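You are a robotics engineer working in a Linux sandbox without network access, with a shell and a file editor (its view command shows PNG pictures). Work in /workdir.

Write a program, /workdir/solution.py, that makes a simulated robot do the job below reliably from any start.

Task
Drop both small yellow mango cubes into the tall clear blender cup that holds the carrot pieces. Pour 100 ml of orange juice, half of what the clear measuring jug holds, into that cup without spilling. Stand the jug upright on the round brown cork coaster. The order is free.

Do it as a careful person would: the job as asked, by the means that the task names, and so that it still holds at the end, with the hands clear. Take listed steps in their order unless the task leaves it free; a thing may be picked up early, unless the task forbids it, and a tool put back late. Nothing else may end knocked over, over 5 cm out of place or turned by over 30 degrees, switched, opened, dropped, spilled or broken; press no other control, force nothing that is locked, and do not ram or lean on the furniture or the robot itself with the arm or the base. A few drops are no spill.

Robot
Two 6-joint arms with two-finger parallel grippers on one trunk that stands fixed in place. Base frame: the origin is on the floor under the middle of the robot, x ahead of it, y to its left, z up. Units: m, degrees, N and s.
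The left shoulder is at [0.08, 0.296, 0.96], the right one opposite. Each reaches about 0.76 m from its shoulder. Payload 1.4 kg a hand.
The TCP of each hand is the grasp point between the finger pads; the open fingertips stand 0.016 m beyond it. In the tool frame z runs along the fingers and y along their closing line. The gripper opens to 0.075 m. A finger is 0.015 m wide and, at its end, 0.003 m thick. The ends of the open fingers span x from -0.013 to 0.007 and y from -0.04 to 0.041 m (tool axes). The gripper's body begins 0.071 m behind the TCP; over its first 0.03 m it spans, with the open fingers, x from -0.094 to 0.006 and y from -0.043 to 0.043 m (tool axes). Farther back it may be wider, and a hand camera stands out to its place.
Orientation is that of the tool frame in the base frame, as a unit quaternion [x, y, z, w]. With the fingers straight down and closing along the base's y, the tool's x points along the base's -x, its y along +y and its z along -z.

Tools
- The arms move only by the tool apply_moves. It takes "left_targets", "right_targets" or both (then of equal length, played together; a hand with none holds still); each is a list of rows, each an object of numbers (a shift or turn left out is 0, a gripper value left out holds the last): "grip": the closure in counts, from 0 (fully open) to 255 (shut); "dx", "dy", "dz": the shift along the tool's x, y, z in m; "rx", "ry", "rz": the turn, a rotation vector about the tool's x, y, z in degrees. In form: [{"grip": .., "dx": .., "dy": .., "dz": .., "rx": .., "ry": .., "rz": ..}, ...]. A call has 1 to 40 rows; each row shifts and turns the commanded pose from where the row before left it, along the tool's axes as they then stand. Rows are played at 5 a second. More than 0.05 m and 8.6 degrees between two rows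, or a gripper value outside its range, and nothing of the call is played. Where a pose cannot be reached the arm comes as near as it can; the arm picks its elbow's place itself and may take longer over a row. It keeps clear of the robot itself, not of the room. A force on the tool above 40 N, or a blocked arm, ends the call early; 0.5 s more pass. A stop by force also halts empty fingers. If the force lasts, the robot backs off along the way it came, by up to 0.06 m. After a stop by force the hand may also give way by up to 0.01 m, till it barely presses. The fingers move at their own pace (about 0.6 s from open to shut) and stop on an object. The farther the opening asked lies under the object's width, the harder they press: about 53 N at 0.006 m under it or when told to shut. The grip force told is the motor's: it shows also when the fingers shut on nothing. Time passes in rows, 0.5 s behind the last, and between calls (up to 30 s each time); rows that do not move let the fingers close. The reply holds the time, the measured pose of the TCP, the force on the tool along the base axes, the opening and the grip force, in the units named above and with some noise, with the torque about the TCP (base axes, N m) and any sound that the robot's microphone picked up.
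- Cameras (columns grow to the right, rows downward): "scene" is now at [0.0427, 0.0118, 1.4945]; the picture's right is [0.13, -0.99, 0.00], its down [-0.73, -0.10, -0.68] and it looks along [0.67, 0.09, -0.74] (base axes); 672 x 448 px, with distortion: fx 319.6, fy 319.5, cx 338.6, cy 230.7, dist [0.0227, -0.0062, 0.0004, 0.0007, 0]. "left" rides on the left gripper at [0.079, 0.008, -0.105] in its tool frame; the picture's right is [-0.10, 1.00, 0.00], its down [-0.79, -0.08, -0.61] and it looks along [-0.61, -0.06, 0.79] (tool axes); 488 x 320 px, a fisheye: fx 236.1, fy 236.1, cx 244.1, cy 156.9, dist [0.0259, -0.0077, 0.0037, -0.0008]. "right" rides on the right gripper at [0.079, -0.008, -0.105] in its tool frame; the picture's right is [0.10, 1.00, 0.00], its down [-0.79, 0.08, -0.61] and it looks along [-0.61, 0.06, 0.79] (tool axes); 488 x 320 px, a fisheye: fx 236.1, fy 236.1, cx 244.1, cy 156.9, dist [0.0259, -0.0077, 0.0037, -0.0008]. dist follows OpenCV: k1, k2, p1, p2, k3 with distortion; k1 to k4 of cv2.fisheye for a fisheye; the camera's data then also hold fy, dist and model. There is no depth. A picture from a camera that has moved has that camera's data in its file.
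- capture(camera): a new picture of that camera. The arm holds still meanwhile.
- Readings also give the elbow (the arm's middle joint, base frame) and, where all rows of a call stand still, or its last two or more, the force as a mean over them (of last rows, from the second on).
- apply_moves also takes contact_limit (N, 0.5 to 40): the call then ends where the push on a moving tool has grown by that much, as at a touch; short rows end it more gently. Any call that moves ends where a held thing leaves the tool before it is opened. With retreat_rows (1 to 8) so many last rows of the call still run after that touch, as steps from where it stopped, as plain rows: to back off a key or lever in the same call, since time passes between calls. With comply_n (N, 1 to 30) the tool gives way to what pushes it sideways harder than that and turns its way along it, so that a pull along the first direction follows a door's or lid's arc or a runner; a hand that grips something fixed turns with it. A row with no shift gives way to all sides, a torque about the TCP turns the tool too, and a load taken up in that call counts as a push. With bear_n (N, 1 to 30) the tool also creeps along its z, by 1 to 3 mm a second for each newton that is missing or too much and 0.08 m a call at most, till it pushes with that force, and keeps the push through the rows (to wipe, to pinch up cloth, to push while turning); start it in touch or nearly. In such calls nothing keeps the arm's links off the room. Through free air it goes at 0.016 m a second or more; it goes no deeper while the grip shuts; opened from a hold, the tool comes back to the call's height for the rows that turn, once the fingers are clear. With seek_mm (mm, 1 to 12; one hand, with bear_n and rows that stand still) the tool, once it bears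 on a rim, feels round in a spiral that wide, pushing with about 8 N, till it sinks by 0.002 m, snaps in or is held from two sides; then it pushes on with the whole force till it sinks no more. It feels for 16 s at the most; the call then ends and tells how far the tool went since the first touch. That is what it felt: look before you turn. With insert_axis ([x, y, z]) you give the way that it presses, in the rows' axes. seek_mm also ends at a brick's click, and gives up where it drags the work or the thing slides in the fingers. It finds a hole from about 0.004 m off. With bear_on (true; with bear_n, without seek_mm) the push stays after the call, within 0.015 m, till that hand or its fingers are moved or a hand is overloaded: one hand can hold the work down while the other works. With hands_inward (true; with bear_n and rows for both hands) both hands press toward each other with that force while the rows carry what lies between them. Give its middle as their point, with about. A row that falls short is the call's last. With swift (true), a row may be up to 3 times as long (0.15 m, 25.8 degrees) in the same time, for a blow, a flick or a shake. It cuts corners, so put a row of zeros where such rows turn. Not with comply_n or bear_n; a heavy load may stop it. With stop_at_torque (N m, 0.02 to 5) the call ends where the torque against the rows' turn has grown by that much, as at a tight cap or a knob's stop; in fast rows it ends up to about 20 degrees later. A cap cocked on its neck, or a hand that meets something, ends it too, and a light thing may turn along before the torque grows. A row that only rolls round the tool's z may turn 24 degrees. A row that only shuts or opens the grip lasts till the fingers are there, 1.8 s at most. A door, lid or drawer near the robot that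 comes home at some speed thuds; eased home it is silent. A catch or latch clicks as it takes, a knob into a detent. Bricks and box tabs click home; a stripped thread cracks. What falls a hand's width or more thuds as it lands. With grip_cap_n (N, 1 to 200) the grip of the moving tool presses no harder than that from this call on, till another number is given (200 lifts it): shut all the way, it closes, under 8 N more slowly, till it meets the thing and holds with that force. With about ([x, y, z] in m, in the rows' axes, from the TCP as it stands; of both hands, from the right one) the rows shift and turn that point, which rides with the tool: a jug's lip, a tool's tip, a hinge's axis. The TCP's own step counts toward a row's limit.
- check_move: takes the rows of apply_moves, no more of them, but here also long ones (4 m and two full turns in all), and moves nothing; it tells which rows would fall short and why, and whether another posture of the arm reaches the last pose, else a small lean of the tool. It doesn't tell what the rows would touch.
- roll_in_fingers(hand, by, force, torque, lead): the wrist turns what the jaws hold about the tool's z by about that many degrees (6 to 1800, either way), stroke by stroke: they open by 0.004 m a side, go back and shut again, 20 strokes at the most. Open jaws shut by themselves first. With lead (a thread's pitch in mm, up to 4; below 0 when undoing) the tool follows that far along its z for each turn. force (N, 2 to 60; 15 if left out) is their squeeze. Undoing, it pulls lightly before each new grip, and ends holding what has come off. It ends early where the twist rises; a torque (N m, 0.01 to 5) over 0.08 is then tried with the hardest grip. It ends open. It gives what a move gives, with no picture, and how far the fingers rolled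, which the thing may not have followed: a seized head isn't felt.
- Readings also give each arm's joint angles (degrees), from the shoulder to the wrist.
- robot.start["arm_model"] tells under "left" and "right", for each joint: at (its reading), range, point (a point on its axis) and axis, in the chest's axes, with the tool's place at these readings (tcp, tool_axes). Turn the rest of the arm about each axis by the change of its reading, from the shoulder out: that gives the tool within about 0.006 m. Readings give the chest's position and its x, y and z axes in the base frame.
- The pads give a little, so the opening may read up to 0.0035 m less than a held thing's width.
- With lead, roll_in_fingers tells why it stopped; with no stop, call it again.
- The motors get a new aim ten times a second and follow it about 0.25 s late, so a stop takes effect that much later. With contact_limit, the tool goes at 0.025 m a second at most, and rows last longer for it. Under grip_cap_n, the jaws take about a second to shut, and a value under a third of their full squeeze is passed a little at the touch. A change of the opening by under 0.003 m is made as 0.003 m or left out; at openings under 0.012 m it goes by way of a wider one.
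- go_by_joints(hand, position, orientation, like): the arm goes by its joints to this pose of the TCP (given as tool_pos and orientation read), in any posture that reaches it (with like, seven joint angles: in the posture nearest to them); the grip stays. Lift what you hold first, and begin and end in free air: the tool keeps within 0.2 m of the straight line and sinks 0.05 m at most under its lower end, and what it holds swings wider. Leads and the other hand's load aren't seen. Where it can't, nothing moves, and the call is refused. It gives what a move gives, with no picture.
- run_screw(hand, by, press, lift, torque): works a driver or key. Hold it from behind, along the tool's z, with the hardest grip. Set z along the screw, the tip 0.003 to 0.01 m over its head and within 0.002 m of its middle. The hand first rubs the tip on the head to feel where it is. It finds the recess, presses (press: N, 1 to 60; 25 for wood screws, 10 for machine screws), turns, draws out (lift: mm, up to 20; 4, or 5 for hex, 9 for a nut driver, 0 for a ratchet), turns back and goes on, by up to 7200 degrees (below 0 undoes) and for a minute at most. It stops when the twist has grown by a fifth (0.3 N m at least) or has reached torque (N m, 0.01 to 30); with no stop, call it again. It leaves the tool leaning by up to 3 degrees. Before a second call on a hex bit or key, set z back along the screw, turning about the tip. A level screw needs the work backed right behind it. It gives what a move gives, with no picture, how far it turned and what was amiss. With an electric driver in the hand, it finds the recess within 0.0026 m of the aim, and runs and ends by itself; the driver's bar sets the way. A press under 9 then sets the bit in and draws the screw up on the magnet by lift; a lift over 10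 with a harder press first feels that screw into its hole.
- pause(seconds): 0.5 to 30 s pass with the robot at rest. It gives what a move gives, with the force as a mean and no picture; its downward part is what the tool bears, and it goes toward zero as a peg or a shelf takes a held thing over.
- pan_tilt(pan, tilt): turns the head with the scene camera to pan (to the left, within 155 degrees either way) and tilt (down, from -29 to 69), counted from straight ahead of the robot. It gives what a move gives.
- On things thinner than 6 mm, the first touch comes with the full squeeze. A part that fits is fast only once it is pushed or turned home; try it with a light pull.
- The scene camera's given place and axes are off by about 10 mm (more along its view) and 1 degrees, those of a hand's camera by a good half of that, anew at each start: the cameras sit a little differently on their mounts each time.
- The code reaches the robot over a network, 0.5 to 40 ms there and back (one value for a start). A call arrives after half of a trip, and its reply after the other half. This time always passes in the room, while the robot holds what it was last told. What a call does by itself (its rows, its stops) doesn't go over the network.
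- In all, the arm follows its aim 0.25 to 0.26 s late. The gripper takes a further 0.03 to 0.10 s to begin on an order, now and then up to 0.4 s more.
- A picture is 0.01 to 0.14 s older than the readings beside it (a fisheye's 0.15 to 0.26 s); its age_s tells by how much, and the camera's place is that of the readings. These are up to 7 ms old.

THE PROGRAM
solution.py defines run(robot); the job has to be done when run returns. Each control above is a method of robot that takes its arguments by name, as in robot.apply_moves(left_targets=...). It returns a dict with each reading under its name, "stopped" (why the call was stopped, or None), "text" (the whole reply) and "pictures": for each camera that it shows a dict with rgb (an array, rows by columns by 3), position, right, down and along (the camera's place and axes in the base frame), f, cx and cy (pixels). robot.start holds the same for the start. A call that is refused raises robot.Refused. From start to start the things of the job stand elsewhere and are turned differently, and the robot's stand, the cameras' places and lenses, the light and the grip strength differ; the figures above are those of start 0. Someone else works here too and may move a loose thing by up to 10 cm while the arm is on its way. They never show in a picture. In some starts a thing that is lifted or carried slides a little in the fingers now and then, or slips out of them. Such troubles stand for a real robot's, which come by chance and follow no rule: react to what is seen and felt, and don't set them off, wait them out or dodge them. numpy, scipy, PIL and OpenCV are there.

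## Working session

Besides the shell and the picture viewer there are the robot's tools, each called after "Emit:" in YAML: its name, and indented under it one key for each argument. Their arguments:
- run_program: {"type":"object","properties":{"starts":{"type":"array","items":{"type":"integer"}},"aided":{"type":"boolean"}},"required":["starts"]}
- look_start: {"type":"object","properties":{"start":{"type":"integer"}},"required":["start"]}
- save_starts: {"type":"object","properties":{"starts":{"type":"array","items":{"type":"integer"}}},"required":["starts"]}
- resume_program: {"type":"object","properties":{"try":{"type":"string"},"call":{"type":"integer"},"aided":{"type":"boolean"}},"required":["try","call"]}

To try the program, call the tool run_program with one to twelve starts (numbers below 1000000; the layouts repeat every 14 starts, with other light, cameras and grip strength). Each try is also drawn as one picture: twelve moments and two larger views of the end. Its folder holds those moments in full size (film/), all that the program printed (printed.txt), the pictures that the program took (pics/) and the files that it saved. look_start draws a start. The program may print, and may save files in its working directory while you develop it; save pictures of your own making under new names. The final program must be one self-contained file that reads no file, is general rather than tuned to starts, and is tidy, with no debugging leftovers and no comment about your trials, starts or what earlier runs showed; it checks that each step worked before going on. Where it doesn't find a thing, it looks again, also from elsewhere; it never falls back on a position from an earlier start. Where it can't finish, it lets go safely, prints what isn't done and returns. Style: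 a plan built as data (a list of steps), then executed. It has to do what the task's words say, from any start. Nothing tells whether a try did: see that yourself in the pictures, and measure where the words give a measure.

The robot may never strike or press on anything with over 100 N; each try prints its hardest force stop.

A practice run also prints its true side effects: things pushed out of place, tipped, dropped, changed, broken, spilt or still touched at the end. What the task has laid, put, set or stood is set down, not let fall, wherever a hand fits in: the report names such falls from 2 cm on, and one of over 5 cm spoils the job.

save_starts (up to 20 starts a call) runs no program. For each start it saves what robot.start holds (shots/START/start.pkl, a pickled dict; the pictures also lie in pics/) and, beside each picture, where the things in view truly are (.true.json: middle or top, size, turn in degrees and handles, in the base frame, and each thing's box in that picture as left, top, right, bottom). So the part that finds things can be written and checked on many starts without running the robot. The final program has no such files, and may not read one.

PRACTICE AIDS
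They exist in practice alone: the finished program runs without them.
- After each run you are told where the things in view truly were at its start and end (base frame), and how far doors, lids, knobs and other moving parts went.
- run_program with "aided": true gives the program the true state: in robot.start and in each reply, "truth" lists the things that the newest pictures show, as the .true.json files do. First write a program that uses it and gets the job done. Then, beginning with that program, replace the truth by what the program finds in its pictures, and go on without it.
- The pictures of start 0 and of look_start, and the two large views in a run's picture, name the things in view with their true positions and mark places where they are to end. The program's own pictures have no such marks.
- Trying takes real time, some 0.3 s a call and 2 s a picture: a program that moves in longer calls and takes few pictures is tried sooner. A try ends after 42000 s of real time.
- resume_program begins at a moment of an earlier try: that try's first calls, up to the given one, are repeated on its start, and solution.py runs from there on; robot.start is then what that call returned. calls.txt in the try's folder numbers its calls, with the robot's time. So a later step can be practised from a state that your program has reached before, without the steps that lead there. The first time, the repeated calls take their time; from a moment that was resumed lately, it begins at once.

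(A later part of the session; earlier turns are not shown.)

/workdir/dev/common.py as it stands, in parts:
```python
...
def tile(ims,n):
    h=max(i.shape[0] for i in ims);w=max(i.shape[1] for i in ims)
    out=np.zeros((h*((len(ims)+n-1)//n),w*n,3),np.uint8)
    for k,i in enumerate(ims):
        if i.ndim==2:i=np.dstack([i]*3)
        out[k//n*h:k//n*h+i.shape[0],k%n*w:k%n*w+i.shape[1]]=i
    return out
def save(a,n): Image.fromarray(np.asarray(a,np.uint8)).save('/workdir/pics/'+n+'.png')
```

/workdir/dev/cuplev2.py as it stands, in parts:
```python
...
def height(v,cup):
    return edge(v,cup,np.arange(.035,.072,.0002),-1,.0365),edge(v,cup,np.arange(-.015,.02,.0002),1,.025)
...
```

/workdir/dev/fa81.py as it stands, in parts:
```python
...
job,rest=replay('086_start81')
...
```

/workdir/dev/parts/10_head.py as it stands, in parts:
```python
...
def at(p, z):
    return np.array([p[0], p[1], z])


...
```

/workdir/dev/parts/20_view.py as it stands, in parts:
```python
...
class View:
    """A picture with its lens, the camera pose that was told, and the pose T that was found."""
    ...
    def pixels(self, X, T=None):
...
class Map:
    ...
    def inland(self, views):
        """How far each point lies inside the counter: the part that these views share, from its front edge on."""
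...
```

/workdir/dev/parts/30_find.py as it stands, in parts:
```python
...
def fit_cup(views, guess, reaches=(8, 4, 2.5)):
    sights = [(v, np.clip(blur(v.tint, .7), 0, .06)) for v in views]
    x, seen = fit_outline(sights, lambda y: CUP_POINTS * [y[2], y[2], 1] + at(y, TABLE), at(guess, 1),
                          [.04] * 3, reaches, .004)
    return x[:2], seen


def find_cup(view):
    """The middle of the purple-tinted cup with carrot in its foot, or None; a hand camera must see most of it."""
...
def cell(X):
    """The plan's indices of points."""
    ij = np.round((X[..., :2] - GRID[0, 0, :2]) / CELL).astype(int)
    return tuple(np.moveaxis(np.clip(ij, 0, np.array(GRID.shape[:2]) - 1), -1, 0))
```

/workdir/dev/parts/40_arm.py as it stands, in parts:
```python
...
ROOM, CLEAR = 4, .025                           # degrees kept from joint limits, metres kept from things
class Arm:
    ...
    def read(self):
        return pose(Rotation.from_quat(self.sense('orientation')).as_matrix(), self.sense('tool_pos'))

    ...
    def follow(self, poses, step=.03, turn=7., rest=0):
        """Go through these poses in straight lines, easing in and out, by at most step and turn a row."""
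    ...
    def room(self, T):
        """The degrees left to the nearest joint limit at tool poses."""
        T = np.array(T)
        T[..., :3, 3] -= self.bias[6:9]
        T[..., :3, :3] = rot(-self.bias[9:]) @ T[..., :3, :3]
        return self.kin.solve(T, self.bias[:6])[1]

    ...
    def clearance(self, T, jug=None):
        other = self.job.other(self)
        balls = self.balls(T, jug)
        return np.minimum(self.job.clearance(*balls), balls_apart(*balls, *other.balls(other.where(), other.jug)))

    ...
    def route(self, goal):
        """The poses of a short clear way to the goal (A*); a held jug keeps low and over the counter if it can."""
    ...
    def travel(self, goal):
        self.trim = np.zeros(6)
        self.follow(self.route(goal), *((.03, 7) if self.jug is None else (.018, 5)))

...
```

```bash
cd /workdir/dev; cat parts/40_arm.py; cat hold_test.py
```

```text
# ---------------------------------------------------------------- the arms

HAND = np.array([[-.002, .02, .002, .012], [-.002, -.02, .002, .012], [-.017, .028, -.03, .024],
                 [-.017, -.028, -.03, .024], [-.02, .03, -.068, .03], [-.02, -.03, -.068, .03],
                 [-.068, .03, -.07, .03], [-.068, -.03, -.07, .03], [-.044, 0, -.115, .045],
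                 [-.044, 0, -.166, .05], [-.1, 0, -.166, .04], [.035, 0, -.125, .015],
                 [.087, 0, -.115, .026]])       # balls (x, y, z, r) round fingers, wrist and, last, the camera
PINCH = .046                        # the opening with which the fingers come down round a mango cube
EDGES = [np.linspace(a, b, 8) for y in (PINCH / 2, CUBE / 2) for a, b in (
    ([.003, y, .016], [.0065, y + .028, -.062]), ([0, y, .012], [-.083, y, -.071]),
    ([-.094, 0, -.071], [-.094, .043, -.071]), ([-.094, .043, -.071], [.0065, y + .028, -.062]))]
SLIM_HAND = np.r_[[[x, side * y, z, 0] for x, y, z in np.concatenate(EDGES) for side in (1, -1)],
                  HAND[8:] + [0, 0, 0, .008]]   # the same, with the very edges of the fingers and the gripper's body
TIP = np.array([.006, 0, .016])     # the lowest point of the fingers when they point down and ahead
JUG_BALLS = np.array([[0, 0, .055, .055], [0, 0, .105, .064], [.088, 0, .05, .02], [.088, 0, .11, .02],
                      [-.058, 0, .135, .014]])
GIVE = np.radians([0, 2.2, 3.8, 17, 17, 15])    # how far each joint yields to the full jug, per metre of lever
ROOM, CLEAR = 4, .025                           # degrees kept from joint limits, metres kept from things


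class Arm:
    """One arm: takes poses in the map's frame and allows for how far it truly lies from its readings."""

    def __init__(self, job, side):
        self.job, self.side, self.kin = job, side, Kinematics(job.reading, side)
        self.sign = 1 if side == 'left' else -1
        self.command = self.goal = self.read()
        self.mount = self.told_mount = inv(self.command) @ View(job.reading['pictures'][side]).told
        self.bias = np.zeros(12)        # six joint offsets, then a shift and a turn of the tool
        self.doubt = np.diag(np.repeat([.035, .008, .012], [6, 3, 3]) ** 2)
        self.cube = None                # the tool pose at which it took the cube that it holds
        self.jug = None                 # the jug's pose in the tool frame while this hand has it
        self.load = 0.                  # the weight that it bears, in full jugs
        self.trim = np.zeros(6)         # what steering has added to the joints' aims
        self.home = pose(aim(-10 * self.sign, 56), [.24, .47 * self.sign, 1.11])

    def sense(self, name):
        return np.array(self.job.reading[f'{self.side}_{name}'])

    def read(self):
        return pose(Rotation.from_quat(self.sense('orientation')).as_matrix(), self.sense('tool_pos'))

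    def _effect(self, T):
        return np.c_[self.kin.jacobian(T), np.eye(6)]

    def where(self):
        T = self.read()
        return nudged(T, self._effect(T) @ self.bias)

    def as_read(self, T):
        return nudged(T, -self._effect(nudged(T, -self._effect(T) @ self.bias)) @ self.bias)

    def is_home(self):
        return norm(gap(self.where(), self.home)[:3]) < .04

    def snap(self):
        view = View(self.job.robot.capture(camera=self.side)['pictures'][self.side])
        view.read = view.told @ inv(self.told_mount)
        return view

    def place(self, view):
        """Give a picture of this hand its true pose, as far as the map shows it."""
        view.told = view.read @ self.mount
        view.T = nudged(view.read, self._effect(view.read) @ self.bias) @ self.mount
        return self.job.map.locate(view)

    def learn(self, view):
        """Update the bias from a located picture (a Kalman step)."""
        H = self._effect(view.read)
        P = self.doubt + np.diag(np.repeat([.007, .001, .002], [6, 3, 3]) ** 2)
        gain = P @ H.T @ inv(H @ P @ H.T + np.diag(np.repeat([.0003, .001], 3) ** 2))
        self.bias = self.bias + gain @ (gap(view.T @ inv(self.mount), view.read) - H @ self.bias)
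        self.doubt = P - gain @ H @ P

    def look(self):
        view = self.snap()
        if self.place(view):
            self.learn(view)
        return view

    def _send(self, rows, aims, **options):
        """Play rows that lead through these aims, and keep track of the command if they end early."""
        reply = self.job.reading = self.job.robot.apply_moves(**{f'{self.side}_targets': rows}, **options)
        short = re.search(r'row (\d+):.*?short by ([\d.]+) m and ([\d.]+)', reply['text'])
        self.command, now = aims[-1], self.read()
        if reply['stopped']:
            self.command = now
        elif short:
            T = aims[int(short[1]) - 1]
            self.command = pose((now if float(short[3]) else T)[:3, :3], (now if float(short[2]) else T)[:3, 3])
        else:
            return
        self.goal, self.trim = self.where(), np.zeros(6)
        raise Trouble(reply['stopped'] or f'the {self.side} arm fell short')

    def _aim_for(self, T):
        """The command that brings the tool to T, against the sag under its load."""
        T = self.as_read(T)
        q = self.kin.solve(T)[0] + self.trim
        if self.load:
            lever = T[:3, :3] @ put(self.jug, .045 * UP)
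            q = q + self.load * GIVE * (self.kin.jacobian(T).T @ np.r_[UP, np.cross(lever, UP)])
        q[2] = max(q[2], np.radians(9) - self.kin.crook)
        return self.kin.tool(np.clip(q, self.kin.low + .01, self.kin.high - .01))

    def follow(self, poses, step=.03, turn=7., rest=0):
        """Go through these poses in straight lines, easing in and out, by at most step and turn a row."""
        path = np.concatenate([line(A, B) for A, B in zip([self.goal] + list(poses), poses)])
        aims = [self.command] + [self._aim_for(T) for T in path]
        hops = np.array([gap(B, A) for A, B in zip(aims, aims[1:])])
        run = np.r_[0, np.cumsum(np.maximum(norm(hops[:, :3], axis=1) / step,
                                            np.degrees(norm(hops[:, 3:], axis=1)) / turn) + 1e-9)]
        count = int(run[-1]) + 3
        pace = np.minimum(np.minimum(np.arange(count), np.arange(count)[::-1]) + 1, 3)
        places = np.interp(np.cumsum(pace) / pace.sum() * run[-1], run, np.arange(len(run))) * (1 - 1e-9)
        aims = [nudged(aims[int(k)], hops[int(k)] * (k % 1)) for k in np.r_[places, [places[-1]] * rest]]
        steps = [gap(inv(A) @ B, np.eye(4)) for A, B in zip([self.command] + aims, aims)]
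        rows = [dict(zip(('dx', 'dy', 'dz', 'rx', 'ry', 'rz'), np.r_[d[:3], np.degrees(d[3:])].tolist()))
                for d in steps]
        for i in range(0, len(rows), 40):
            self._send(rows[i:i + 40], aims[i:i + 40])
        self.goal = path[-1]

    def steer(self, gain):
        """Add to the joints' aims a share of what they lag behind the goal."""
        most = .024 + .04 * self.load
        lag = self.kin.solve(self.as_read(self.goal))[0] - self.kin.solve(self.read())[0]
        self.trim = np.clip(self.trim + gain * lag, -most, most)

    def settle(self, T, within=.0018):
        """Go to T, and push on against the joints' friction and sag until the tool is there."""
        self.follow([T], .01, 3)
        for _ in range(3):
            off = gap(self.as_read(T), self.read())
            if norm(off[:3]) < within and norm(off[3:]) < 7 * within:
                break
            self.steer(.9)
            self.follow([T], .01, 3)

    def grip(self, opening, force=200, via=()):
        """Bring the fingers to an opening, by way of others if given; returns the opening that they reach."""
        if via or not opening or abs(self.sense('opening') - opening) > .004:
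            rows = [{'grip': round(255 * (1 - width / .075))} for width in (*via, opening)] + [{'dz': 0.}]
            with suppress(Trouble):
                self._send(rows, [self.command] * len(rows), grip_cap_n=force)
        if opening and self.sense('opening') < opening - .006:
            raise Trouble(f'the {self.side} fingers did not open')
        return float(self.sense('opening'))

    def pinch(self):
        """Close on something soft in short strokes. A stroke overruns its aim, so each aims where the last ended."""
        opening, force = .0278, 0
        while opening > .0125 and force < 2.5:
            reached, force = self.grip(opening, 2, [opening + .005]), self.sense('finger_force')
            opening = min(opening - .0003, reached + .0003 * (1 + force))

    def pinches(self):
        """Whether something soft is between the fingers; they close up first if they feel nothing."""
        return (self.sense('opening') if self.sense('finger_force') > .4 else self.grip(0, 2)) > .008

    def has_lost_jug(self):
        """Fingers that lose the jug's wall close on nothing, or stand slack where a stop has halted them."""
        return self.jug is not None and (self.sense('opening') < .002 or self.sense('finger_force') < 5)

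    def shut(self):
        """Close the empty fingers, so that they hide less of the camera's view."""
        if self.sense('opening') > .003:
            self.grip(0, 10)

    def balls(self, T, jug=None, hand=HAND):
        """Balls round the hand, what it holds and the forearm, at tool poses: their middles and radii."""
        own = hand if jug is None else np.r_[hand, np.c_[put(jug, JUG_BALLS[:, :3]), JUG_BALLS[:, 3]]]
        middles = own[:, :3] @ np.swapaxes(T[..., :3, :3], -1, -2) + T[..., None, :3, 3]
        return np.concatenate([middles, self.kin.forearm(self.kin.solve(T)[0])], -2), np.r_[own[:, 3], [.05] * 4]

    def room(self, T):
        """The degrees left to the nearest joint limit at tool poses."""
        T = np.array(T)
        T[..., :3, 3] -= self.bias[6:9]
        T[..., :3, :3] = rot(-self.bias[9:]) @ T[..., :3, :3]
        return self.kin.solve(T, self.bias[:6])[1]

    def stand_off(self, T, away, high):
        """A pose so far behind and above T, with the fingers raised as far as the arm's reach demands."""
        ahead = bearing(T[:3, 2])
        poses = np.array([pose(spin(toward(ahead - 90), up) @ T[:3, :3], T[:3, 3] + high * UP - away * toward(ahead))
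                          for up in range(30)])
        return poses[np.minimum(self.room(poses), ROOM + 1).argmax()]

    def clearance(self, T, jug=None):
        other = self.job.other(self)
        balls = self.balls(T, jug)
        return np.minimum(self.job.clearance(*balls), balls_apart(*balls, *other.balls(other.where(), other.jug)))

    def waypoints(self, goal):
        """The two ends of a way, and poses that it may lead through; in all of them a held jug is upright."""
        def turns(swing):
            return [aim(swing, 20), aim(swing, 45)] if self.jug is None else \
                [spin(UP, swing + off - bearing(goal[:3, 2])) @ goal[:3, :3] for off in (-30, 0, 30)]

        nodes = [self.goal, goal]
        for T, back, rise in itertools.product(nodes[:2], (0, .05, .12), (0, .04, .1)):
            nodes.append(shifted(T, rise * UP - back * toward(bearing(T[:3, 2]))))
        for swing, far, z in itertools.product(range(-75, 76, 15), (.28, .38, .48, .56), (1.02, 1.07, 1.125, 1.18)):
            nodes += [pose(R, at(self.kin.base + far * toward(swing), z)) for R in turns(swing)]
        if self.jug is not None:
            for cup, around in itertools.product(self.job.cups(), np.r_[ring(.145, .03, 16), ring(.175, .03, 16)]):
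                foot = at(cup, TABLE) + around
                nodes += [pose(R, foot - R @ self.jug[:3, 3]) for R in turns(bearing(foot - self.kin.base))]
        return np.array(nodes)

    def route(self, goal):
        """The poses of a short clear way to the goal (A*); a held jug keeps low and over the counter if it can."""
        nodes = self.waypoints(goal)
        room, clear = self.room(nodes[:2]), self.clearance(nodes[:2], self.jug)
        turns = Rotation.from_matrix(nodes[:, :3, :3])

        def allowed(poses):
            """Near the two ends, as little leeway will do as they have themselves."""
            away = norm(poses[:, None, :3, 3] - nodes[:2, :3, 3], axis=-1)
            need = np.minimum(CLEAR, (clear - .004 + .2 * away).min(1))
            return (self.room(poses) > min(ROOM, *room - 1)) & (self.clearance(poses, self.jug) > need)

        def costs(i):
            length = norm((nodes - nodes[i])[:, :3, 3], axis=1) + .1 * (turns * turns[i].inv()).magnitude()
            if self.jug is not None:
                feet = (nodes @ self.jug)[:, :3, 3]
                length *= 1 + self.job.risk(np.linspace(feet[i], feet, 9)).mean(0)
            return length + .03

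        usable, done, queue, onward = np.flatnonzero(allowed(nodes)), set(), [(0, 0, [0])], costs(1)
        while queue:
            _, spent, way = heapq.heappop(queue)
            if way[-1] in done or len(way) > 1 and not allowed(line(nodes[way[-2]], nodes[way[-1]])).all():
                continue
            if way[-1] == 1:
                return nodes[way[1:]]
            done.add(way[-1])
            cost = spent + costs(way[-1])
            for i in set(usable) - done:
                heapq.heappush(queue, (cost[i] + (i != 1) * onward[i], cost[i], way + [i]))
        raise Trouble(f'the {self.side} arm has no clear way')

    def travel(self, goal):
        self.trim = np.zeros(6)
        self.follow(self.route(goal), *((.03, 7) if self.jug is None else (.018, 5)))

    def carry(self, jug):
        self.travel(jug @ inv(self.jug))


def balls_apart(middles, radii, others, their_radii):
    """The least gap between each set of balls and one other set."""
    return (norm(middles[..., None, :] - others, axis=-1) - radii[:, None] - their_radii).min((-1, -2))


import numpy as np
from scipy.spatial.transform import Rotation
STEP = .003
def run(robot):
    r = robot.start
    def show(r): print('t %.1f z %.4f open %.4f grip %.1f %s' % (r['clock'], r['left_tool_pos'][2], r['left_opening'], r['left_finger_force'], (r.get('stopped') or '')[:62]))
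    r = robot.apply_moves(left_targets=[{'dz': 0.}]); show(r)
    up = Rotation.from_quat(r['left_orientation']).as_matrix().T @ [0, 0, 1]
    rows = [dict(zip(('dx', 'dy', 'dz'), (up * STEP).tolist()))] * min(40, round(.054 / STEP))
    r = robot.apply_moves(left_targets=rows); show(r)
    r = robot.pause(seconds=1.5); show(r)
    robot.capture(camera='right'); robot.capture(camera='scene')
    raise SystemError('test only')
```

```bash
cd /workdir/dev; cat plansim.py; cat lint.py; cat verify.py; ls /workdir/shots | head -80 | tr '\n' ' '; nproc
```

```text
import sys,os
os.environ['OMP_NUM_THREADS']=os.environ['OPENBLAS_NUM_THREADS']='1'
from lab import *
from multiprocessing import Pool
LOG=[]
def follow(self,poses,*a,**k):
    path=np.concatenate([line(A,B) for A,B in zip([self.goal]+list(poses),poses)])
    if self.jug is not None: LOG.append(path@self.jug)
    self.goal=path[-1]
Arm.follow=follow; Arm.where=lambda self:self.goal
def setup(s,dyaw=0,place=None):
    st=start(s);t=truth(s)
    class R: start=st
    job=Job(R());g=lambda n:thing(t,n)[0]
    for a in job.arms: a.goal=a.home
    job.cup=np.array(g('blender cup')['centre'][:2]);job.coaster=np.array(g('coaster')['centre'][:2])
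    j=g('measuring jug');job.handle=j['yaw']+dyaw
    juice=job.juice=at(np.array(j['centre'])-.0185*toward(j['yaw']),.03)
    edge=job.cup[0]-.225
    counter=(GRID[...,0]>edge)&(GRID[...,0]<.79)&(np.abs(GRID[...,1]-job.cup[1]+.08)<.68)
    job.inland=CELL*ndimage.distance_transform_edt(np.pad(counter,1))[1:-1,1:-1]
    view=View(st['pictures']['scene'])
    things=ndimage.binary_opening(view.plan(np.abs(view.warm))>.25,np.ones((5,5)))&(GRID[...,0]>edge+.12)
    things&=(norm(GRID[...,:2]-1.03*juice[:2],axis=-1)>.1)&(norm(GRID[...,:2]-job.coaster,axis=-1)>.08)
    things&=(GRID[...,0]>job.cup[0]+.02)|(norm(GRID[...,:2]-job.cup,axis=-1)<.1)
    job.clutter=CELL*ndimage.distance_transform_edt(~things);job.floor=np.where(job.clutter<.055,TABLE+.05,TABLE)
    if place is not None: job.juice=at(place,.03)
    return job
def sim(args):
    s,dyaw=args[:2];job=setup(*args);LOG.clear();words=[];pour=True;t0=time.time();lifts=0;stands=[]
    def put_down(arm,stand):
        arm.carry(shifted(stand,HOVER));arm.jug=None;arm.goal=shifted(arm.goal,.023*UP)
        job.handle,job.juice=bearing(stand[:3,0]),at(stand[:3,3],.03);job.park()
        if stand[2,3]==TABLE: stands.append(job.inland[cell(stand[:3,3])]);words.append('stand(%.2f,%.2f in %.0f)'%(*stand[:2,3],stands[-1]*1e3))
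        return stand[2,3]>TABLE
    try:
        for lifts in range(1,7):
            arm,grasp,pours,stand=job.plan_lifts(pour)
            jug=standing(job.juice,job.handle);words.append(arm.side[0].upper()+'%.1f'%job.ease(arm,grasp,[jug])[0])
            arm.travel(shifted(jug@grasp,.05*UP));arm.jug=inv(grasp);arm.goal=shifted(jug@grasp,HOVER)
            if pours:
                e,way,watch=job.pour_way(arm,grasp,-.3);upright=tipped_jug(job.cup,way,0);words.append('pour%.1f@%d'%(e,way))
                low=pose(upright[:3,:3],at(upright[:3,3],TABLE)+HOVER-.01*toward(way))@inv(arm.jug)
                if arm.room(low)>ROOM and arm.clearance(low,arm.jug)>.02: arm.travel(low)
                arm.carry(upright);pour=False
                stand=job.plan_lifts(False,arm)[3]
            if put_down(arm,stand): break
    except Trouble as e: words.append('TROUBLE '+str(e))
    P=np.concatenate(LOG)[:,:3,3] if LOG else np.zeros((2,3));d=np.r_[0,np.minimum(norm(np.diff(P,axis=0),axis=1),.03)]
    inl=job.inland[cell(P)]
    return s,dyaw,lifts,d.sum(),d[inl<.05].sum(),d[P[:,2]-TABLE>.045].sum(),P[:,2].max()-TABLE,time.time()-t0,' '.join(words)
if __name__=='__main__':
    jobs=[(1000+s,dy) for s in range(14) for dy in eval(sys.argv[1])]
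    with Pool(2) as p: R=p.map(sim,jobs,1)
    for r in R: print(r[0]%14,'%4d lifts %d path %.2f off %.2f high %.2f max %.3f %.0fs'%r[1:8],r[8])
    print('mean',np.mean([r[2:7] for r in R],0).round(3).tolist())
import ast,glob,builtins,symtable
src=''.join(open(f).read() for f in sorted(glob.glob('/workdir/dev/parts/*.py')));t=ast.parse(src)
own={}
for c in [n for n in t.body if isinstance(n,ast.ClassDef)]:
    own[c.name]={n.name for n in c.body if isinstance(n,ast.FunctionDef)}|{n.attr for n in ast.walk(c) if isinstance(n,ast.Attribute) and isinstance(n.ctx,ast.Store) and getattr(n.value,'id','')=='self'}
    for n in ast.walk(c):
        if isinstance(n,ast.Attribute) and getattr(n.value,'id','')=='self' and n.attr not in own[c.name]: print('no attr',c.name,n.attr,n.lineno)
for n in ast.walk(t):
    if isinstance(n,ast.Attribute):
        k={'arm':'Arm','other':'Arm','job':'Job','Job':'Job','view':'View','kin':'Kinematics','map':'Map'}.get(getattr(n.value,'id',getattr(n.value,'attr','')))
        if k and n.attr not in own[k]|({'read'} if k=='View' else set()): print('no attr',k,n.attr,n.lineno)
top=symtable.symtable(src,'s','exec');names={s.get_name() for s in top.get_symbols() if s.is_assigned() or s.is_imported() or s.is_namespace()}
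def walk(tb):
    for s in tb.get_symbols():
        if s.is_global() and s.is_referenced() and s.get_name() not in names and not hasattr(builtins,s.get_name()): print('undefined',s.get_name(),tb.get_name())
    for c in tb.get_children(): walk(c)
walk(top)
used={n.id for n in ast.walk(t) if isinstance(n,ast.Name) and isinstance(n.ctx,ast.Load)}|{n.attr for n in ast.walk(t) if isinstance(n,ast.Attribute) and isinstance(n.ctx,ast.Load)}
print('unused',(names|set().union(*own.values()))-used-{'run','__init__'},'long',[i+1 for i,l in enumerate(src.split('\n')) if len(l)>120])
from lab import *
from cuplev2 import height
from PIL import Image
import os
def load(f):
    p=json.load(open(f[:-4]+'.json'));p['rgb']=np.array(Image.open(f).convert('RGB'));v=View(p);v.raw=p;return v
def crop(v,X,w,h,size):
    c=v.pixels(X);im=cv2.getRectSubPix(v.raw['rgb'],(w,h),(float(c[0]),float(c[1])))
    return cv2.resize(np.ascontiguousarray(im[::-1,::-1]) if v.fisheye else im,size,interpolation=cv2.INTER_CUBIC)
rows=[]
for d in sorted(sum([glob.glob(f'/workdir/runs/{p}') for p in sys.argv[1:]],[])):
    run=os.path.basename(d);F=sorted(glob.glob(d+'/pics/*.png'))
    S=load([f for f in F if 'scene' in f and abs(json.load(open(f[:-4]+'.json'))['along'][1])<.05][-1]);S0=load([f for f in F if 'scene' in f][2]);cup=find_cup(S0)
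    t,b=height(S,cup)
    print(run,'cup level %.1f mm -> about %.0f ml'%(t-b,103+2*(t-b-59)))
    H=[(f,np.array(json.load(open(f[:-4]+'.json'))['position'])) for f in F if 'scene' not in f]
    W=[f for f,p in H if sum(norm(p-q)<.002 for _,q in H)>=7 and f>F[len(F)//2]]
    a,z=load(W[-9 if len(W)>9 else 2]),load(W[-1])
    ims=[crop(S,at(cup,.93)+[0,-.06,0],270,170,(445,280)),crop(S,at(cup,1.0),56,76,(206,280)),crop(a,at(cup,.985),84,104,(226,280))]
    im=np.hstack(ims);cv2.putText(im,run,(3,14),0,.5,(0,255,0));rows.append(im)
save(cv2.resize(tile(rows,2),None,fx=.85,fy=.85,interpolation=cv2.INTER_AREA),'z')
0 1 10 1000 1001 1002 1003 1004 1005 1006 1007 1008 1009 1010 1011 1012 1013 1014 1015 1016 1017 1018 1019 1020 1021 1022 1023 1024 1025 1026 1027 1028 1029 1030 1031 1032 1033 1034 1035 1036 1037 1038 1039 1040 1041 1042 1043 1044 1045 1046 1047 1048 1049 1050 1051 1052 1053 1054 1055 1068 1082 1096 11 1110 12 13 14 15 16 17 18 19 2 3 4 40 43 5 6 62 2
```

```bash
cd /workdir/dev; python3 verify.py '088_*'; ls /workdir/runs | tail -30
```

```text
088_start174942 cup level 56.5 mm -> about 98 ml
088_start40790 cup level 59.1 mm -> about 103 ml
088_start556665 cup level 55.9 mm -> about 97 ml
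088_start576907 cup level 57.3 mm -> about 100 ml
088_start585364 cup level 62.6 mm -> about 110 ml
088_start586151 cup level 61.8 mm -> about 109 ml
088_start99323 cup level 49.0 mm -> about 83 ml
084_start745334
084_start769446
084_start78586
085_start595747
086_start75
086_start76
086_start79
086_start81
086_start82
086_start85
087_start173531
087_start189212
087_start234996
087_start238593
087_start389610
087_start479136
087_start987759
088_start174942
088_start40790
088_start556665
088_start576907
088_start585364
088_start586151
088_start99323
089_start234996
090_start238593
091_start238593
092_start238593
093_start238593
094_start234996
```

View /workdir/pics/z.png

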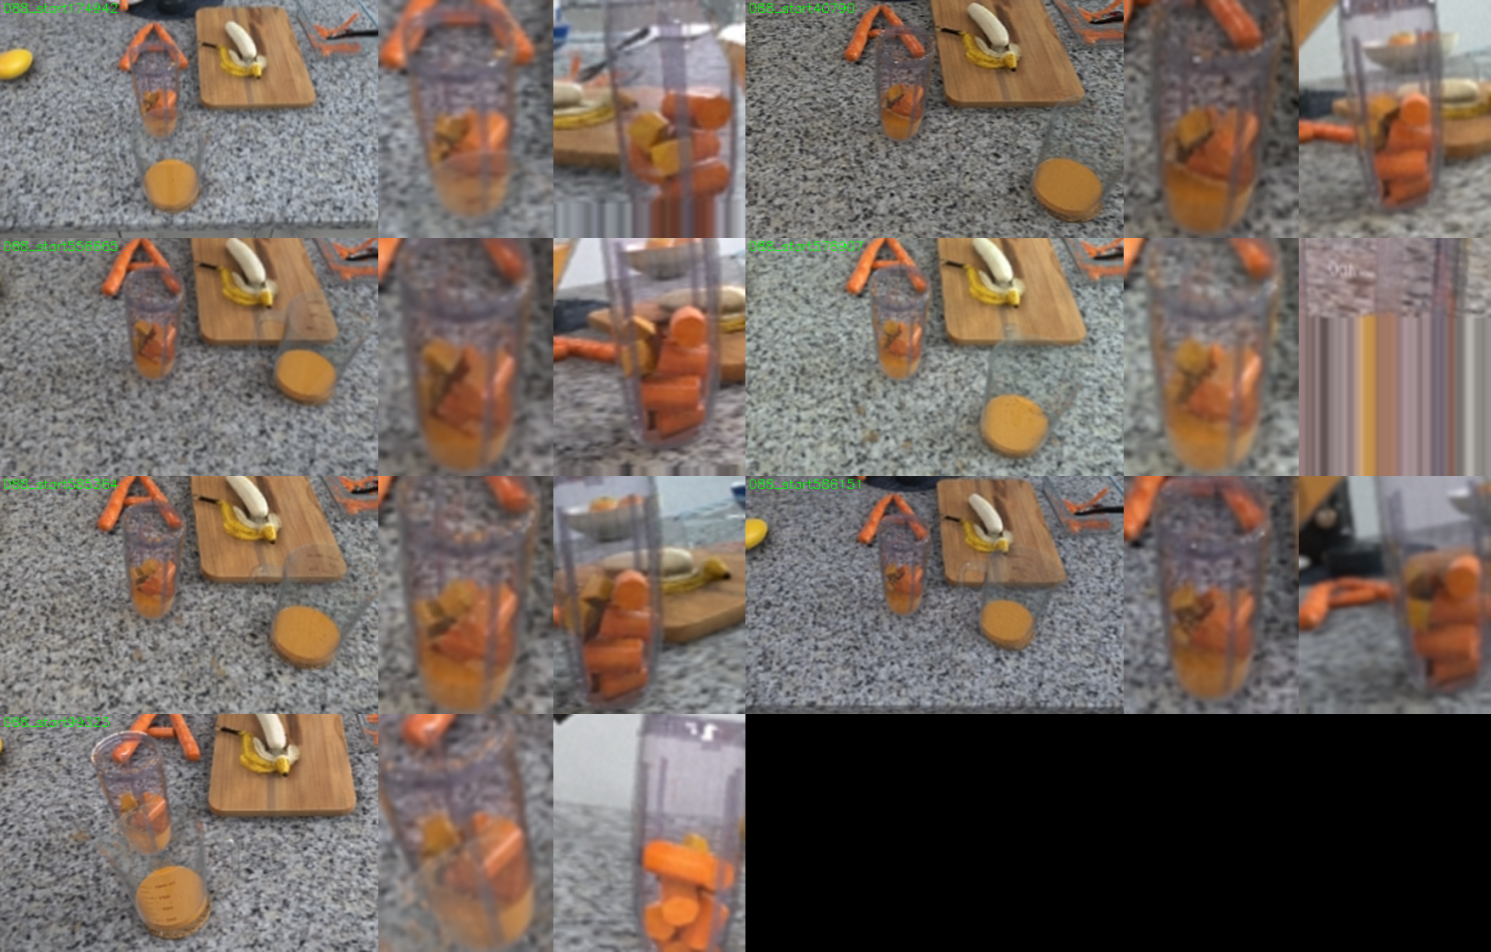

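```bash
cd /workdir/dev; md5sum ../solution.py; cat cuplev2.py; ls /workdir/runs/088_start99323; cat /workdir/runs/088_start99323/printed.txt
```

```text
8f7d7a328fe3dce711821d380561e472  ../solution.py
from lab import *
import os
def edge(v,cup,Z,sign,r):
    az=bearing(v.T[:2,3]-cup)+np.arange(-50,51,4)
    P=r*toward(az)[:,None]+Z[None,:,None]*UP+at(cup,TABLE)
    uv=v.pixels(P)
    f=sample(v.rgb[...,1]-v.rgb[...,2],uv)
    d=sign*ndimage.gaussian_filter1d(f,8,axis=1,order=1).mean(0)
    k=d.argmax();w=np.maximum(d-.6*d[k],0)*(np.abs(Z-Z[k])<.007)
    return (Z@w/w.sum() if uv[:,k,1].min()>4 else np.nan)*1e3
def height(v,cup):
    return edge(v,cup,np.arange(.035,.072,.0002),-1,.0365),edge(v,cup,np.arange(-.015,.02,.0002),1,.025)
if __name__=='__main__':
  for d in sorted(sum([glob.glob(f'/workdir/runs/{p}') for p in sys.argv[1:]],[])):
    run=os.path.basename(d)
    if not os.path.exists(d+'/views.pkl'): continue
    A=pickle.load(open(d+'/views.pkl','rb'));W=[v for v in A if v['tag']=='wedge'];S=[v for v in A if v['tag']=='survey']
    if len(W)<4: continue
    H=[]
    for w in (W[-1],S[-1]):
        v=View(w['raw']);v.T=w['T'];t,b=height(v,W[-1]['cup']);H+=[t,b,t-b]
    est=re.findall(r'(\d+) ml\.',open(d+'/printed.txt').read())[0]
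    top=max(W,key=lambda w:tilt_of(w['jug']))
    print(run,W[-1]['side'][0],'hand %.1f %.1f = %.1f | head %.1f %.1f = %.1f'%tuple(H),'| est',est,'full %.0f %.0f brim %.0f end %.0f %.0f'%(W[0]['ml'],W[1]['ml'],top['ml'],W[-2]['ml'],W[-1]['ml']),'maxtilt %.1f'%tilt_of(top['jug']))
calls.txt
film
film.png
pics
printed.txt
solution.py
Trying to pour 100 ml of juice into the blender cup: stopped in row 10 (left hand): the held thing left the tool; the commanded pose is now the measured one.
Trying to pour 100 ml of juice into the blender cup: stopped in row 9 (left hand): the held thing left the tool; the commanded pose is now the measured one.
Cubes dropped: 2. Juice poured, as seen in the jug: 105 ml.
```

```bash
cd /workdir/dev; python3 - <<'E'
import glob,os
for d in sorted(glob.glob('/workdir/runs/*_start*')):
    s=int(d.split('start')[1])
    if s%14==99323%14 and os.path.exists(d+'/printed.txt'):
        t=open(d+'/printed.txt').read().strip().split('\n')
        print(os.path.basename(d),len(glob.glob(d+'/pics/*.png')),t[-1][:100])
E
ls /workdir/runs/088_start99323/film; tail -3 /workdir/runs/088_start99323/calls.txt | cut -c1-200
```

```text
006_start7 0 the mango cube is not where it seemed to be
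010_start7 0 Cubes dropped: 0. Juice poured, as seen in the jug: 113 ml.
011_start21 0 Cubes dropped: 2. Juice poured, as seen in the jug: 108 ml.
025_start35 0 Cubes dropped: 2. Juice poured, as seen in the jug: 99 ml.
026_start35 0 measurement only
030_start49 0 Cubes dropped: 2. Juice poured, as seen in the jug: 105 ml.
046_start49 0 
049_start63 0 Cubes dropped: 2. Juice poured, as seen in the jug: 105 ml.
059_start77 0 Cubes dropped: 2. Juice poured, as seen in the jug: 104 ml.
070_start63 0 SystemError: test only
077_start77 82 SystemError: test only
083_start100695 55 Cubes dropped: 2. Juice poured, as seen in the jug: 103 ml.
088_start99323 80 Cubes dropped: 2. Juice poured, as seen in the jug: 105 ml.
00_0s.png
01_32s.png
02_50s.png
03_76s.png
04_104s.png
05_117s.png
06_159s.png
07_181s.png
08_216s.png
09_277s.png
10_315s.png
11_343s.png
221 339.0 s apply_moves
222 342.8 s apply_moves
223 342.8 s capture
```

View /workdir/runs/088_start99323/film.png

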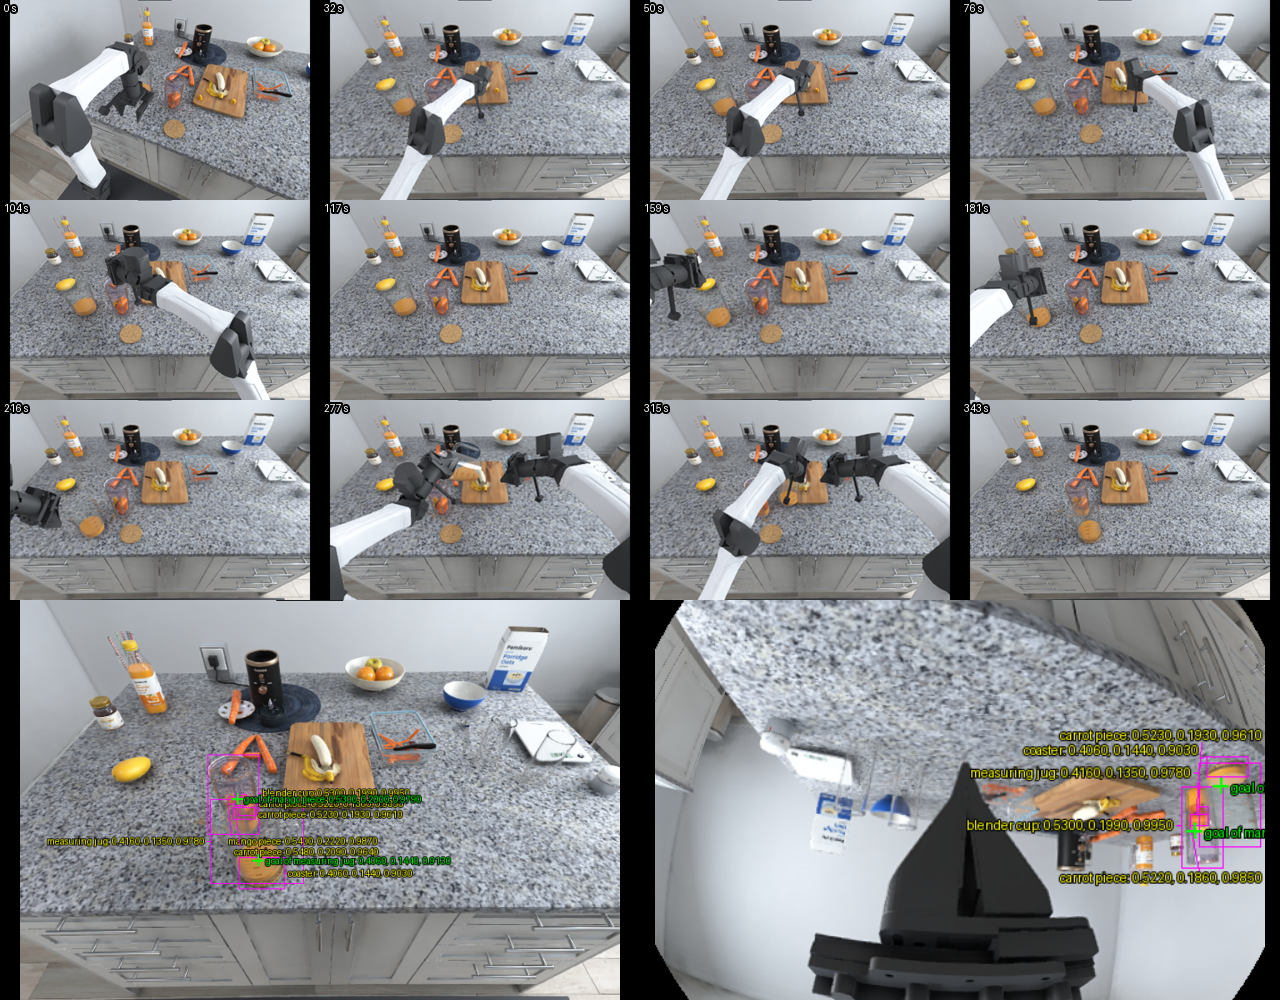

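```bash
cd /workdir/dev; cat > lev7.py <<'E'
from lab import *
from cuplev2 import height
from PIL import Image
import os
def load(f):
    p=json.load(open(f[:-4]+'.json'));p['rgb']=np.array(Image.open(f).convert('RGB'));v=View(p);v.raw=p;return v
ims=[]
for d in sorted(sum([glob.glob(f'/workdir/runs/{p}') for p in sys.argv[1:]],[])):
    F=sorted(glob.glob(d+'/pics/*.png'))
    H=[(f,np.array(json.load(open(f[:-4]+'.json'))['position'])) for f in F if 'scene' not in f]
    W=[f for f,p in H if sum(norm(p-q)<.002 for _,q in H)>=7 and f>F[len(F)//2]]
    S=[load(f) for f in F if 'scene' in f];cup=find_cup(S[2])
    for f in W[-2:]:
        v=load(f);c=fit_cup([v],cup,(8,4,2.5))[0];t,b=height(v,c);print(os.path.basename(d),os.path.basename(f),'hand %.1f %.1f = %.1f'%(t,b,t-b))
    for v in S[-3:]:
        t,b=height(v,cup);print('   head %.1f %.1f = %.1f'%(t,b,t-b))
    v=load(W[-1]);c=v.pixels(at(cup,1.02));im=cv2.getRectSubPix(v.raw['rgb'],(220,200),(float(c[0]),float(c[1])))[::-1,::-1]
    im=cv2.resize(np.ascontiguousarray(im),None,fx=2.2,fy=2.2,interpolation=cv2.INTER_CUBIC);cv2.putText(im,os.path.basename(d),(3,14),0,.5,(0,255,0));ims.append(im)
save(tile(ims,3),'z')
E
python3 lev7.py '088_start99323' '083_start100695' '077_start77'
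```

```text
077_start77 241_right.png hand 54.4 -6.6 = 61.1
077_start77 243_right.png hand 53.4 -8.3 = 61.7
   head nan 17.1 = nan
   head 38.7 2.4 = 36.3
   head 62.5 12.3 = 50.2
083_start100695 162_right.png hand 63.6 -11.6 = 75.2
083_start100695 165_right.png hand 64.0 -11.4 = 75.3
   head 70.4 9.3 = 61.1
   head 41.5 nan = nan
   head 48.8 -5.0 = 53.8
088_start99323 232_right.png hand 38.4 nan = nan
088_start99323 234_right.png hand 41.6 nan = nan
   head nan 17.5 = nan
   head 40.3 14.0 = 26.2
   head 60.8 11.8 = 49.0/workdir/dev/cuplev2.py:10: RuntimeWarning: invalid value encountered in scalar divide
  return (Z@w/w.sum() if uv[:,k,1].min()>4 else np.nan)*1e3
```

View /workdir/pics/z.png

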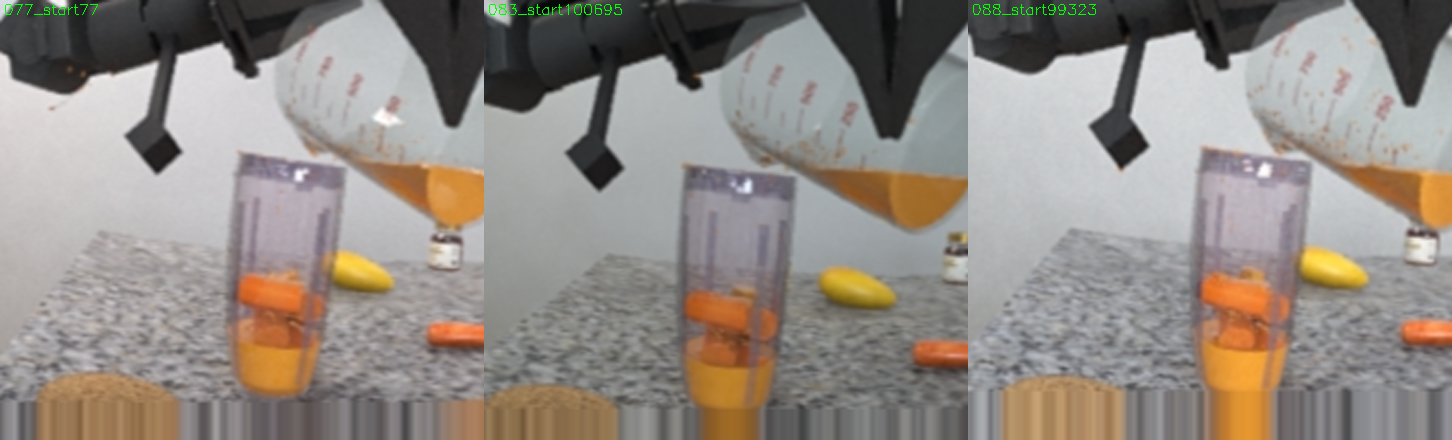

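```bash
cd /workdir/dev; python3 - <<'E'
import re
p='parts/40_arm.py';s=open(p).read()
s=s.replace('''    def follow(self, poses, step=.03, turn=7., rest=0):
        """Go through these poses in straight lines, easing in and out, by at most step and turn a row."""
''','''    def follow(self, poses, step=.03, turn=7., rest=0, climb=.03):
        """Go through these poses in straight lines, easing in and out, by at most step, turn and climb a row."""
''')
s=s.replace('''        run = np.r_[0, np.cumsum(np.maximum(norm(hops[:, :3], axis=1) / step,
                                            np.degrees(norm(hops[:, 3:], axis=1)) / turn) + 1e-9)]
''','''        shares = norm(hops[:, :3], axis=1) / step, np.degrees(norm(hops[:, 3:], axis=1)) / turn, hops[:, 2] / climb
        run = np.r_[0, np.cumsum(np.max(shares, axis=0) + 1e-9)]
''')
s=s.replace('''        self.follow(self.route(goal), *((.03, 7) if self.jug is None else (.018, 5)))
''','''        self.follow(self.route(goal), **({} if self.jug is None else GENTLY))
''')
s=s.replace('''ROOM, CLEAR = 4, .025                           # degrees kept from joint limits, metres kept from things
''','''ROOM, CLEAR = 4, .025                           # degrees kept from joint limits, metres kept from things
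GENTLY = dict(step=.018, turn=5, climb=.003)    # the pace at which the jug is carried
''')
open(p,'w').write(s)
p='plansim.py';s=open(p).read()
s=s.replace("words.append('pour%.1f@%d'%(e,way))","words.append('pour%.1f@%d'%(e,way)+' coaster %.0f clutter %.0f inland %.0f'%(1e3*norm(upright[:2,3]-job.coaster),1e3*job.clutter[cell(upright[:3,3])],1e3*job.inland[cell(upright[:3,3])]))")
s=s.replace("arm.clearance(low,arm.jug)>.02: arm.travel(low)\n","arm.clearance(low,arm.jug)>.02: arm.travel(low)\n                else: words.append('NOLOW(room %.0f clear %.0f)'%(arm.room(low),1e3*arm.clearance(low,arm.jug)))\n")
open(p,'w').write(s)
E
python3 lint.py; head -20 lab.py; time python3 plansim.py '[0]'
```

```text
unused set() long []
import glob,pickle,json,time,sys
for f in sorted(glob.glob('/workdir/dev/parts/*.py')): exec(compile(open(f).read(),f,'exec'))
from common import tile,save,start,truth,thing
from vis import zoom
np.set_printoptions(precision=1,suppress=True,linewidth=170)
U6=np.array([1e3]*3+[57.3]*3)
def views(run):
    out=[]
    for d in pickle.load(open(glob.glob(f'/workdir/runs/{run}/views.pkl')[-1],'rb')):
        v=View(d['raw']);v.__dict__.update(d);out.append(v)
    return out
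def show(v,k=1):
    im=np.clip(v.rgb,0,255).astype(np.uint8);im=np.ascontiguousarray(im[::-1,::-1] if v.fisheye else cv2.resize(im,(480,320),interpolation=cv2.INTER_AREA))
    if k!=1: im=cv2.resize(im,None,fx=k,fy=k,interpolation=cv2.INTER_AREA)
    cv2.putText(im,f'{v.call} {v.tag}',(3,12),0,.4,(0,255,0));return im
def calls(run): return pickle.load(open(glob.glob(f'/workdir/runs/{run}/calls.pkl')[-1],'rb'))
BOX=np.array(list(itertools.product((-1,1),repeat=3)))
def edges(B): return np.concatenate([np.linspace(B[i],B[j],8) for i in range(8) for j in range(i) if bin(i^j).count('1')==1])
def commands(run,s,side):
    st=start(s);k=Kinematics(st,side);T=pose(Rotation.from_quat(st[side+'_orientation']).as_matrix(),st[side+'_tool_pos']);out=[]
6    0 lifts 1 path 0.61 off 0.00 high 0.30 max 0.092 4s L1.0 pour0.1@-144 coaster 255 clutter 38 inland 140 NOLOW(room 26 clear -23)
7    0 lifts 1 path 1.13 off 0.00 high 0.37 max 0.092 5s L0.5 pour0.1@120 coaster 211 clutter 0 inland 186 NOLOW(room 30 clear -23)
8    0 lifts 2 path 0.67 off 0.00 high 0.08 max 0.065 5s L1.0 stand(0.49,0.12 in 138) R1.0 pour0.9@-66 coaster 394 clutter 110 inland 166
9    0 lifts 2 path 0.58 off 0.00 high 0.07 max 0.065 6s L1.0 stand(0.49,0.21 in 188) L1.0 pour0.9@60 coaster 66 clutter 142 inland 152
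10    0 lifts 2 path 0.61 off 0.00 high 0.06 max 0.065 5s L1.0 stand(0.44,0.18 in 132) R1.0 pour0.9@-66 coaster 366 clutter 134 inland 166
11    0 lifts 1 path 0.54 off 0.00 high 0.06 max 0.065 4s R1.0 pour0.9@-66 coaster 392 clutter 135 inland 166
12    0 lifts 2 path 0.64 off 0.00 high 0.09 max 0.065 5s L0.2 stand(0.49,0.24 in 138) L0.6 pour0.9@54 coaster 112 clutter 137 inland 140
13    0 lifts 2 path 0.53 off 0.00 high 0.07 max 0.065 5s L1.0 stand(0.46,0.15 in 110) R1.0 pour0.9@-54 coaster 319 clutter 106 inland 140
0    0 lifts 2 path 1.03 off 0.00 high 0.06 max 0.065 6s L1.0 stand(0.44,-0.18 in 132) R1.0 pour0.9@-66 coaster 178 clutter 140 inland 166
1    0 lifts 1 path 0.46 off 0.00 high 0.05 max 0.065 4s L0.7 pour0.8@48 coaster 37 clutter 149 inland 126
2    0 lifts 2 path 0.57 off 0.00 high 0.06 max 0.065 6s L1.0 stand(0.44,0.18 in 132) R1.0 pour0.9@-66 coaster 370 clutter 141 inland 166
3    0 lifts 2 path 1.05 off 0.00 high 0.06 max 0.065 5s L1.0 pour0.8@48 coaster 98 clutter 136 inland 126 stand(0.44,0.12 in 132) R1.0
4    0 lifts 1 path 0.87 off 0.00 high 0.32 max 0.092 4s L1.0 pour0.1@-144 coaster 430 clutter 40 inland 140 NOLOW(room 26 clear -23)
5    0 lifts 2 path 0.50 off 0.00 high 0.06 max 0.065 5s L1.0 stand(0.52,0.26 in 166) L0.9 pour0.9@54 coaster 64 clutter 127 inland 140
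mean [1.643, 0.699, 0.0, 0.122, 0.071]
real	0m37.003s
user	1m10.039s
sys	0m0.393s
```

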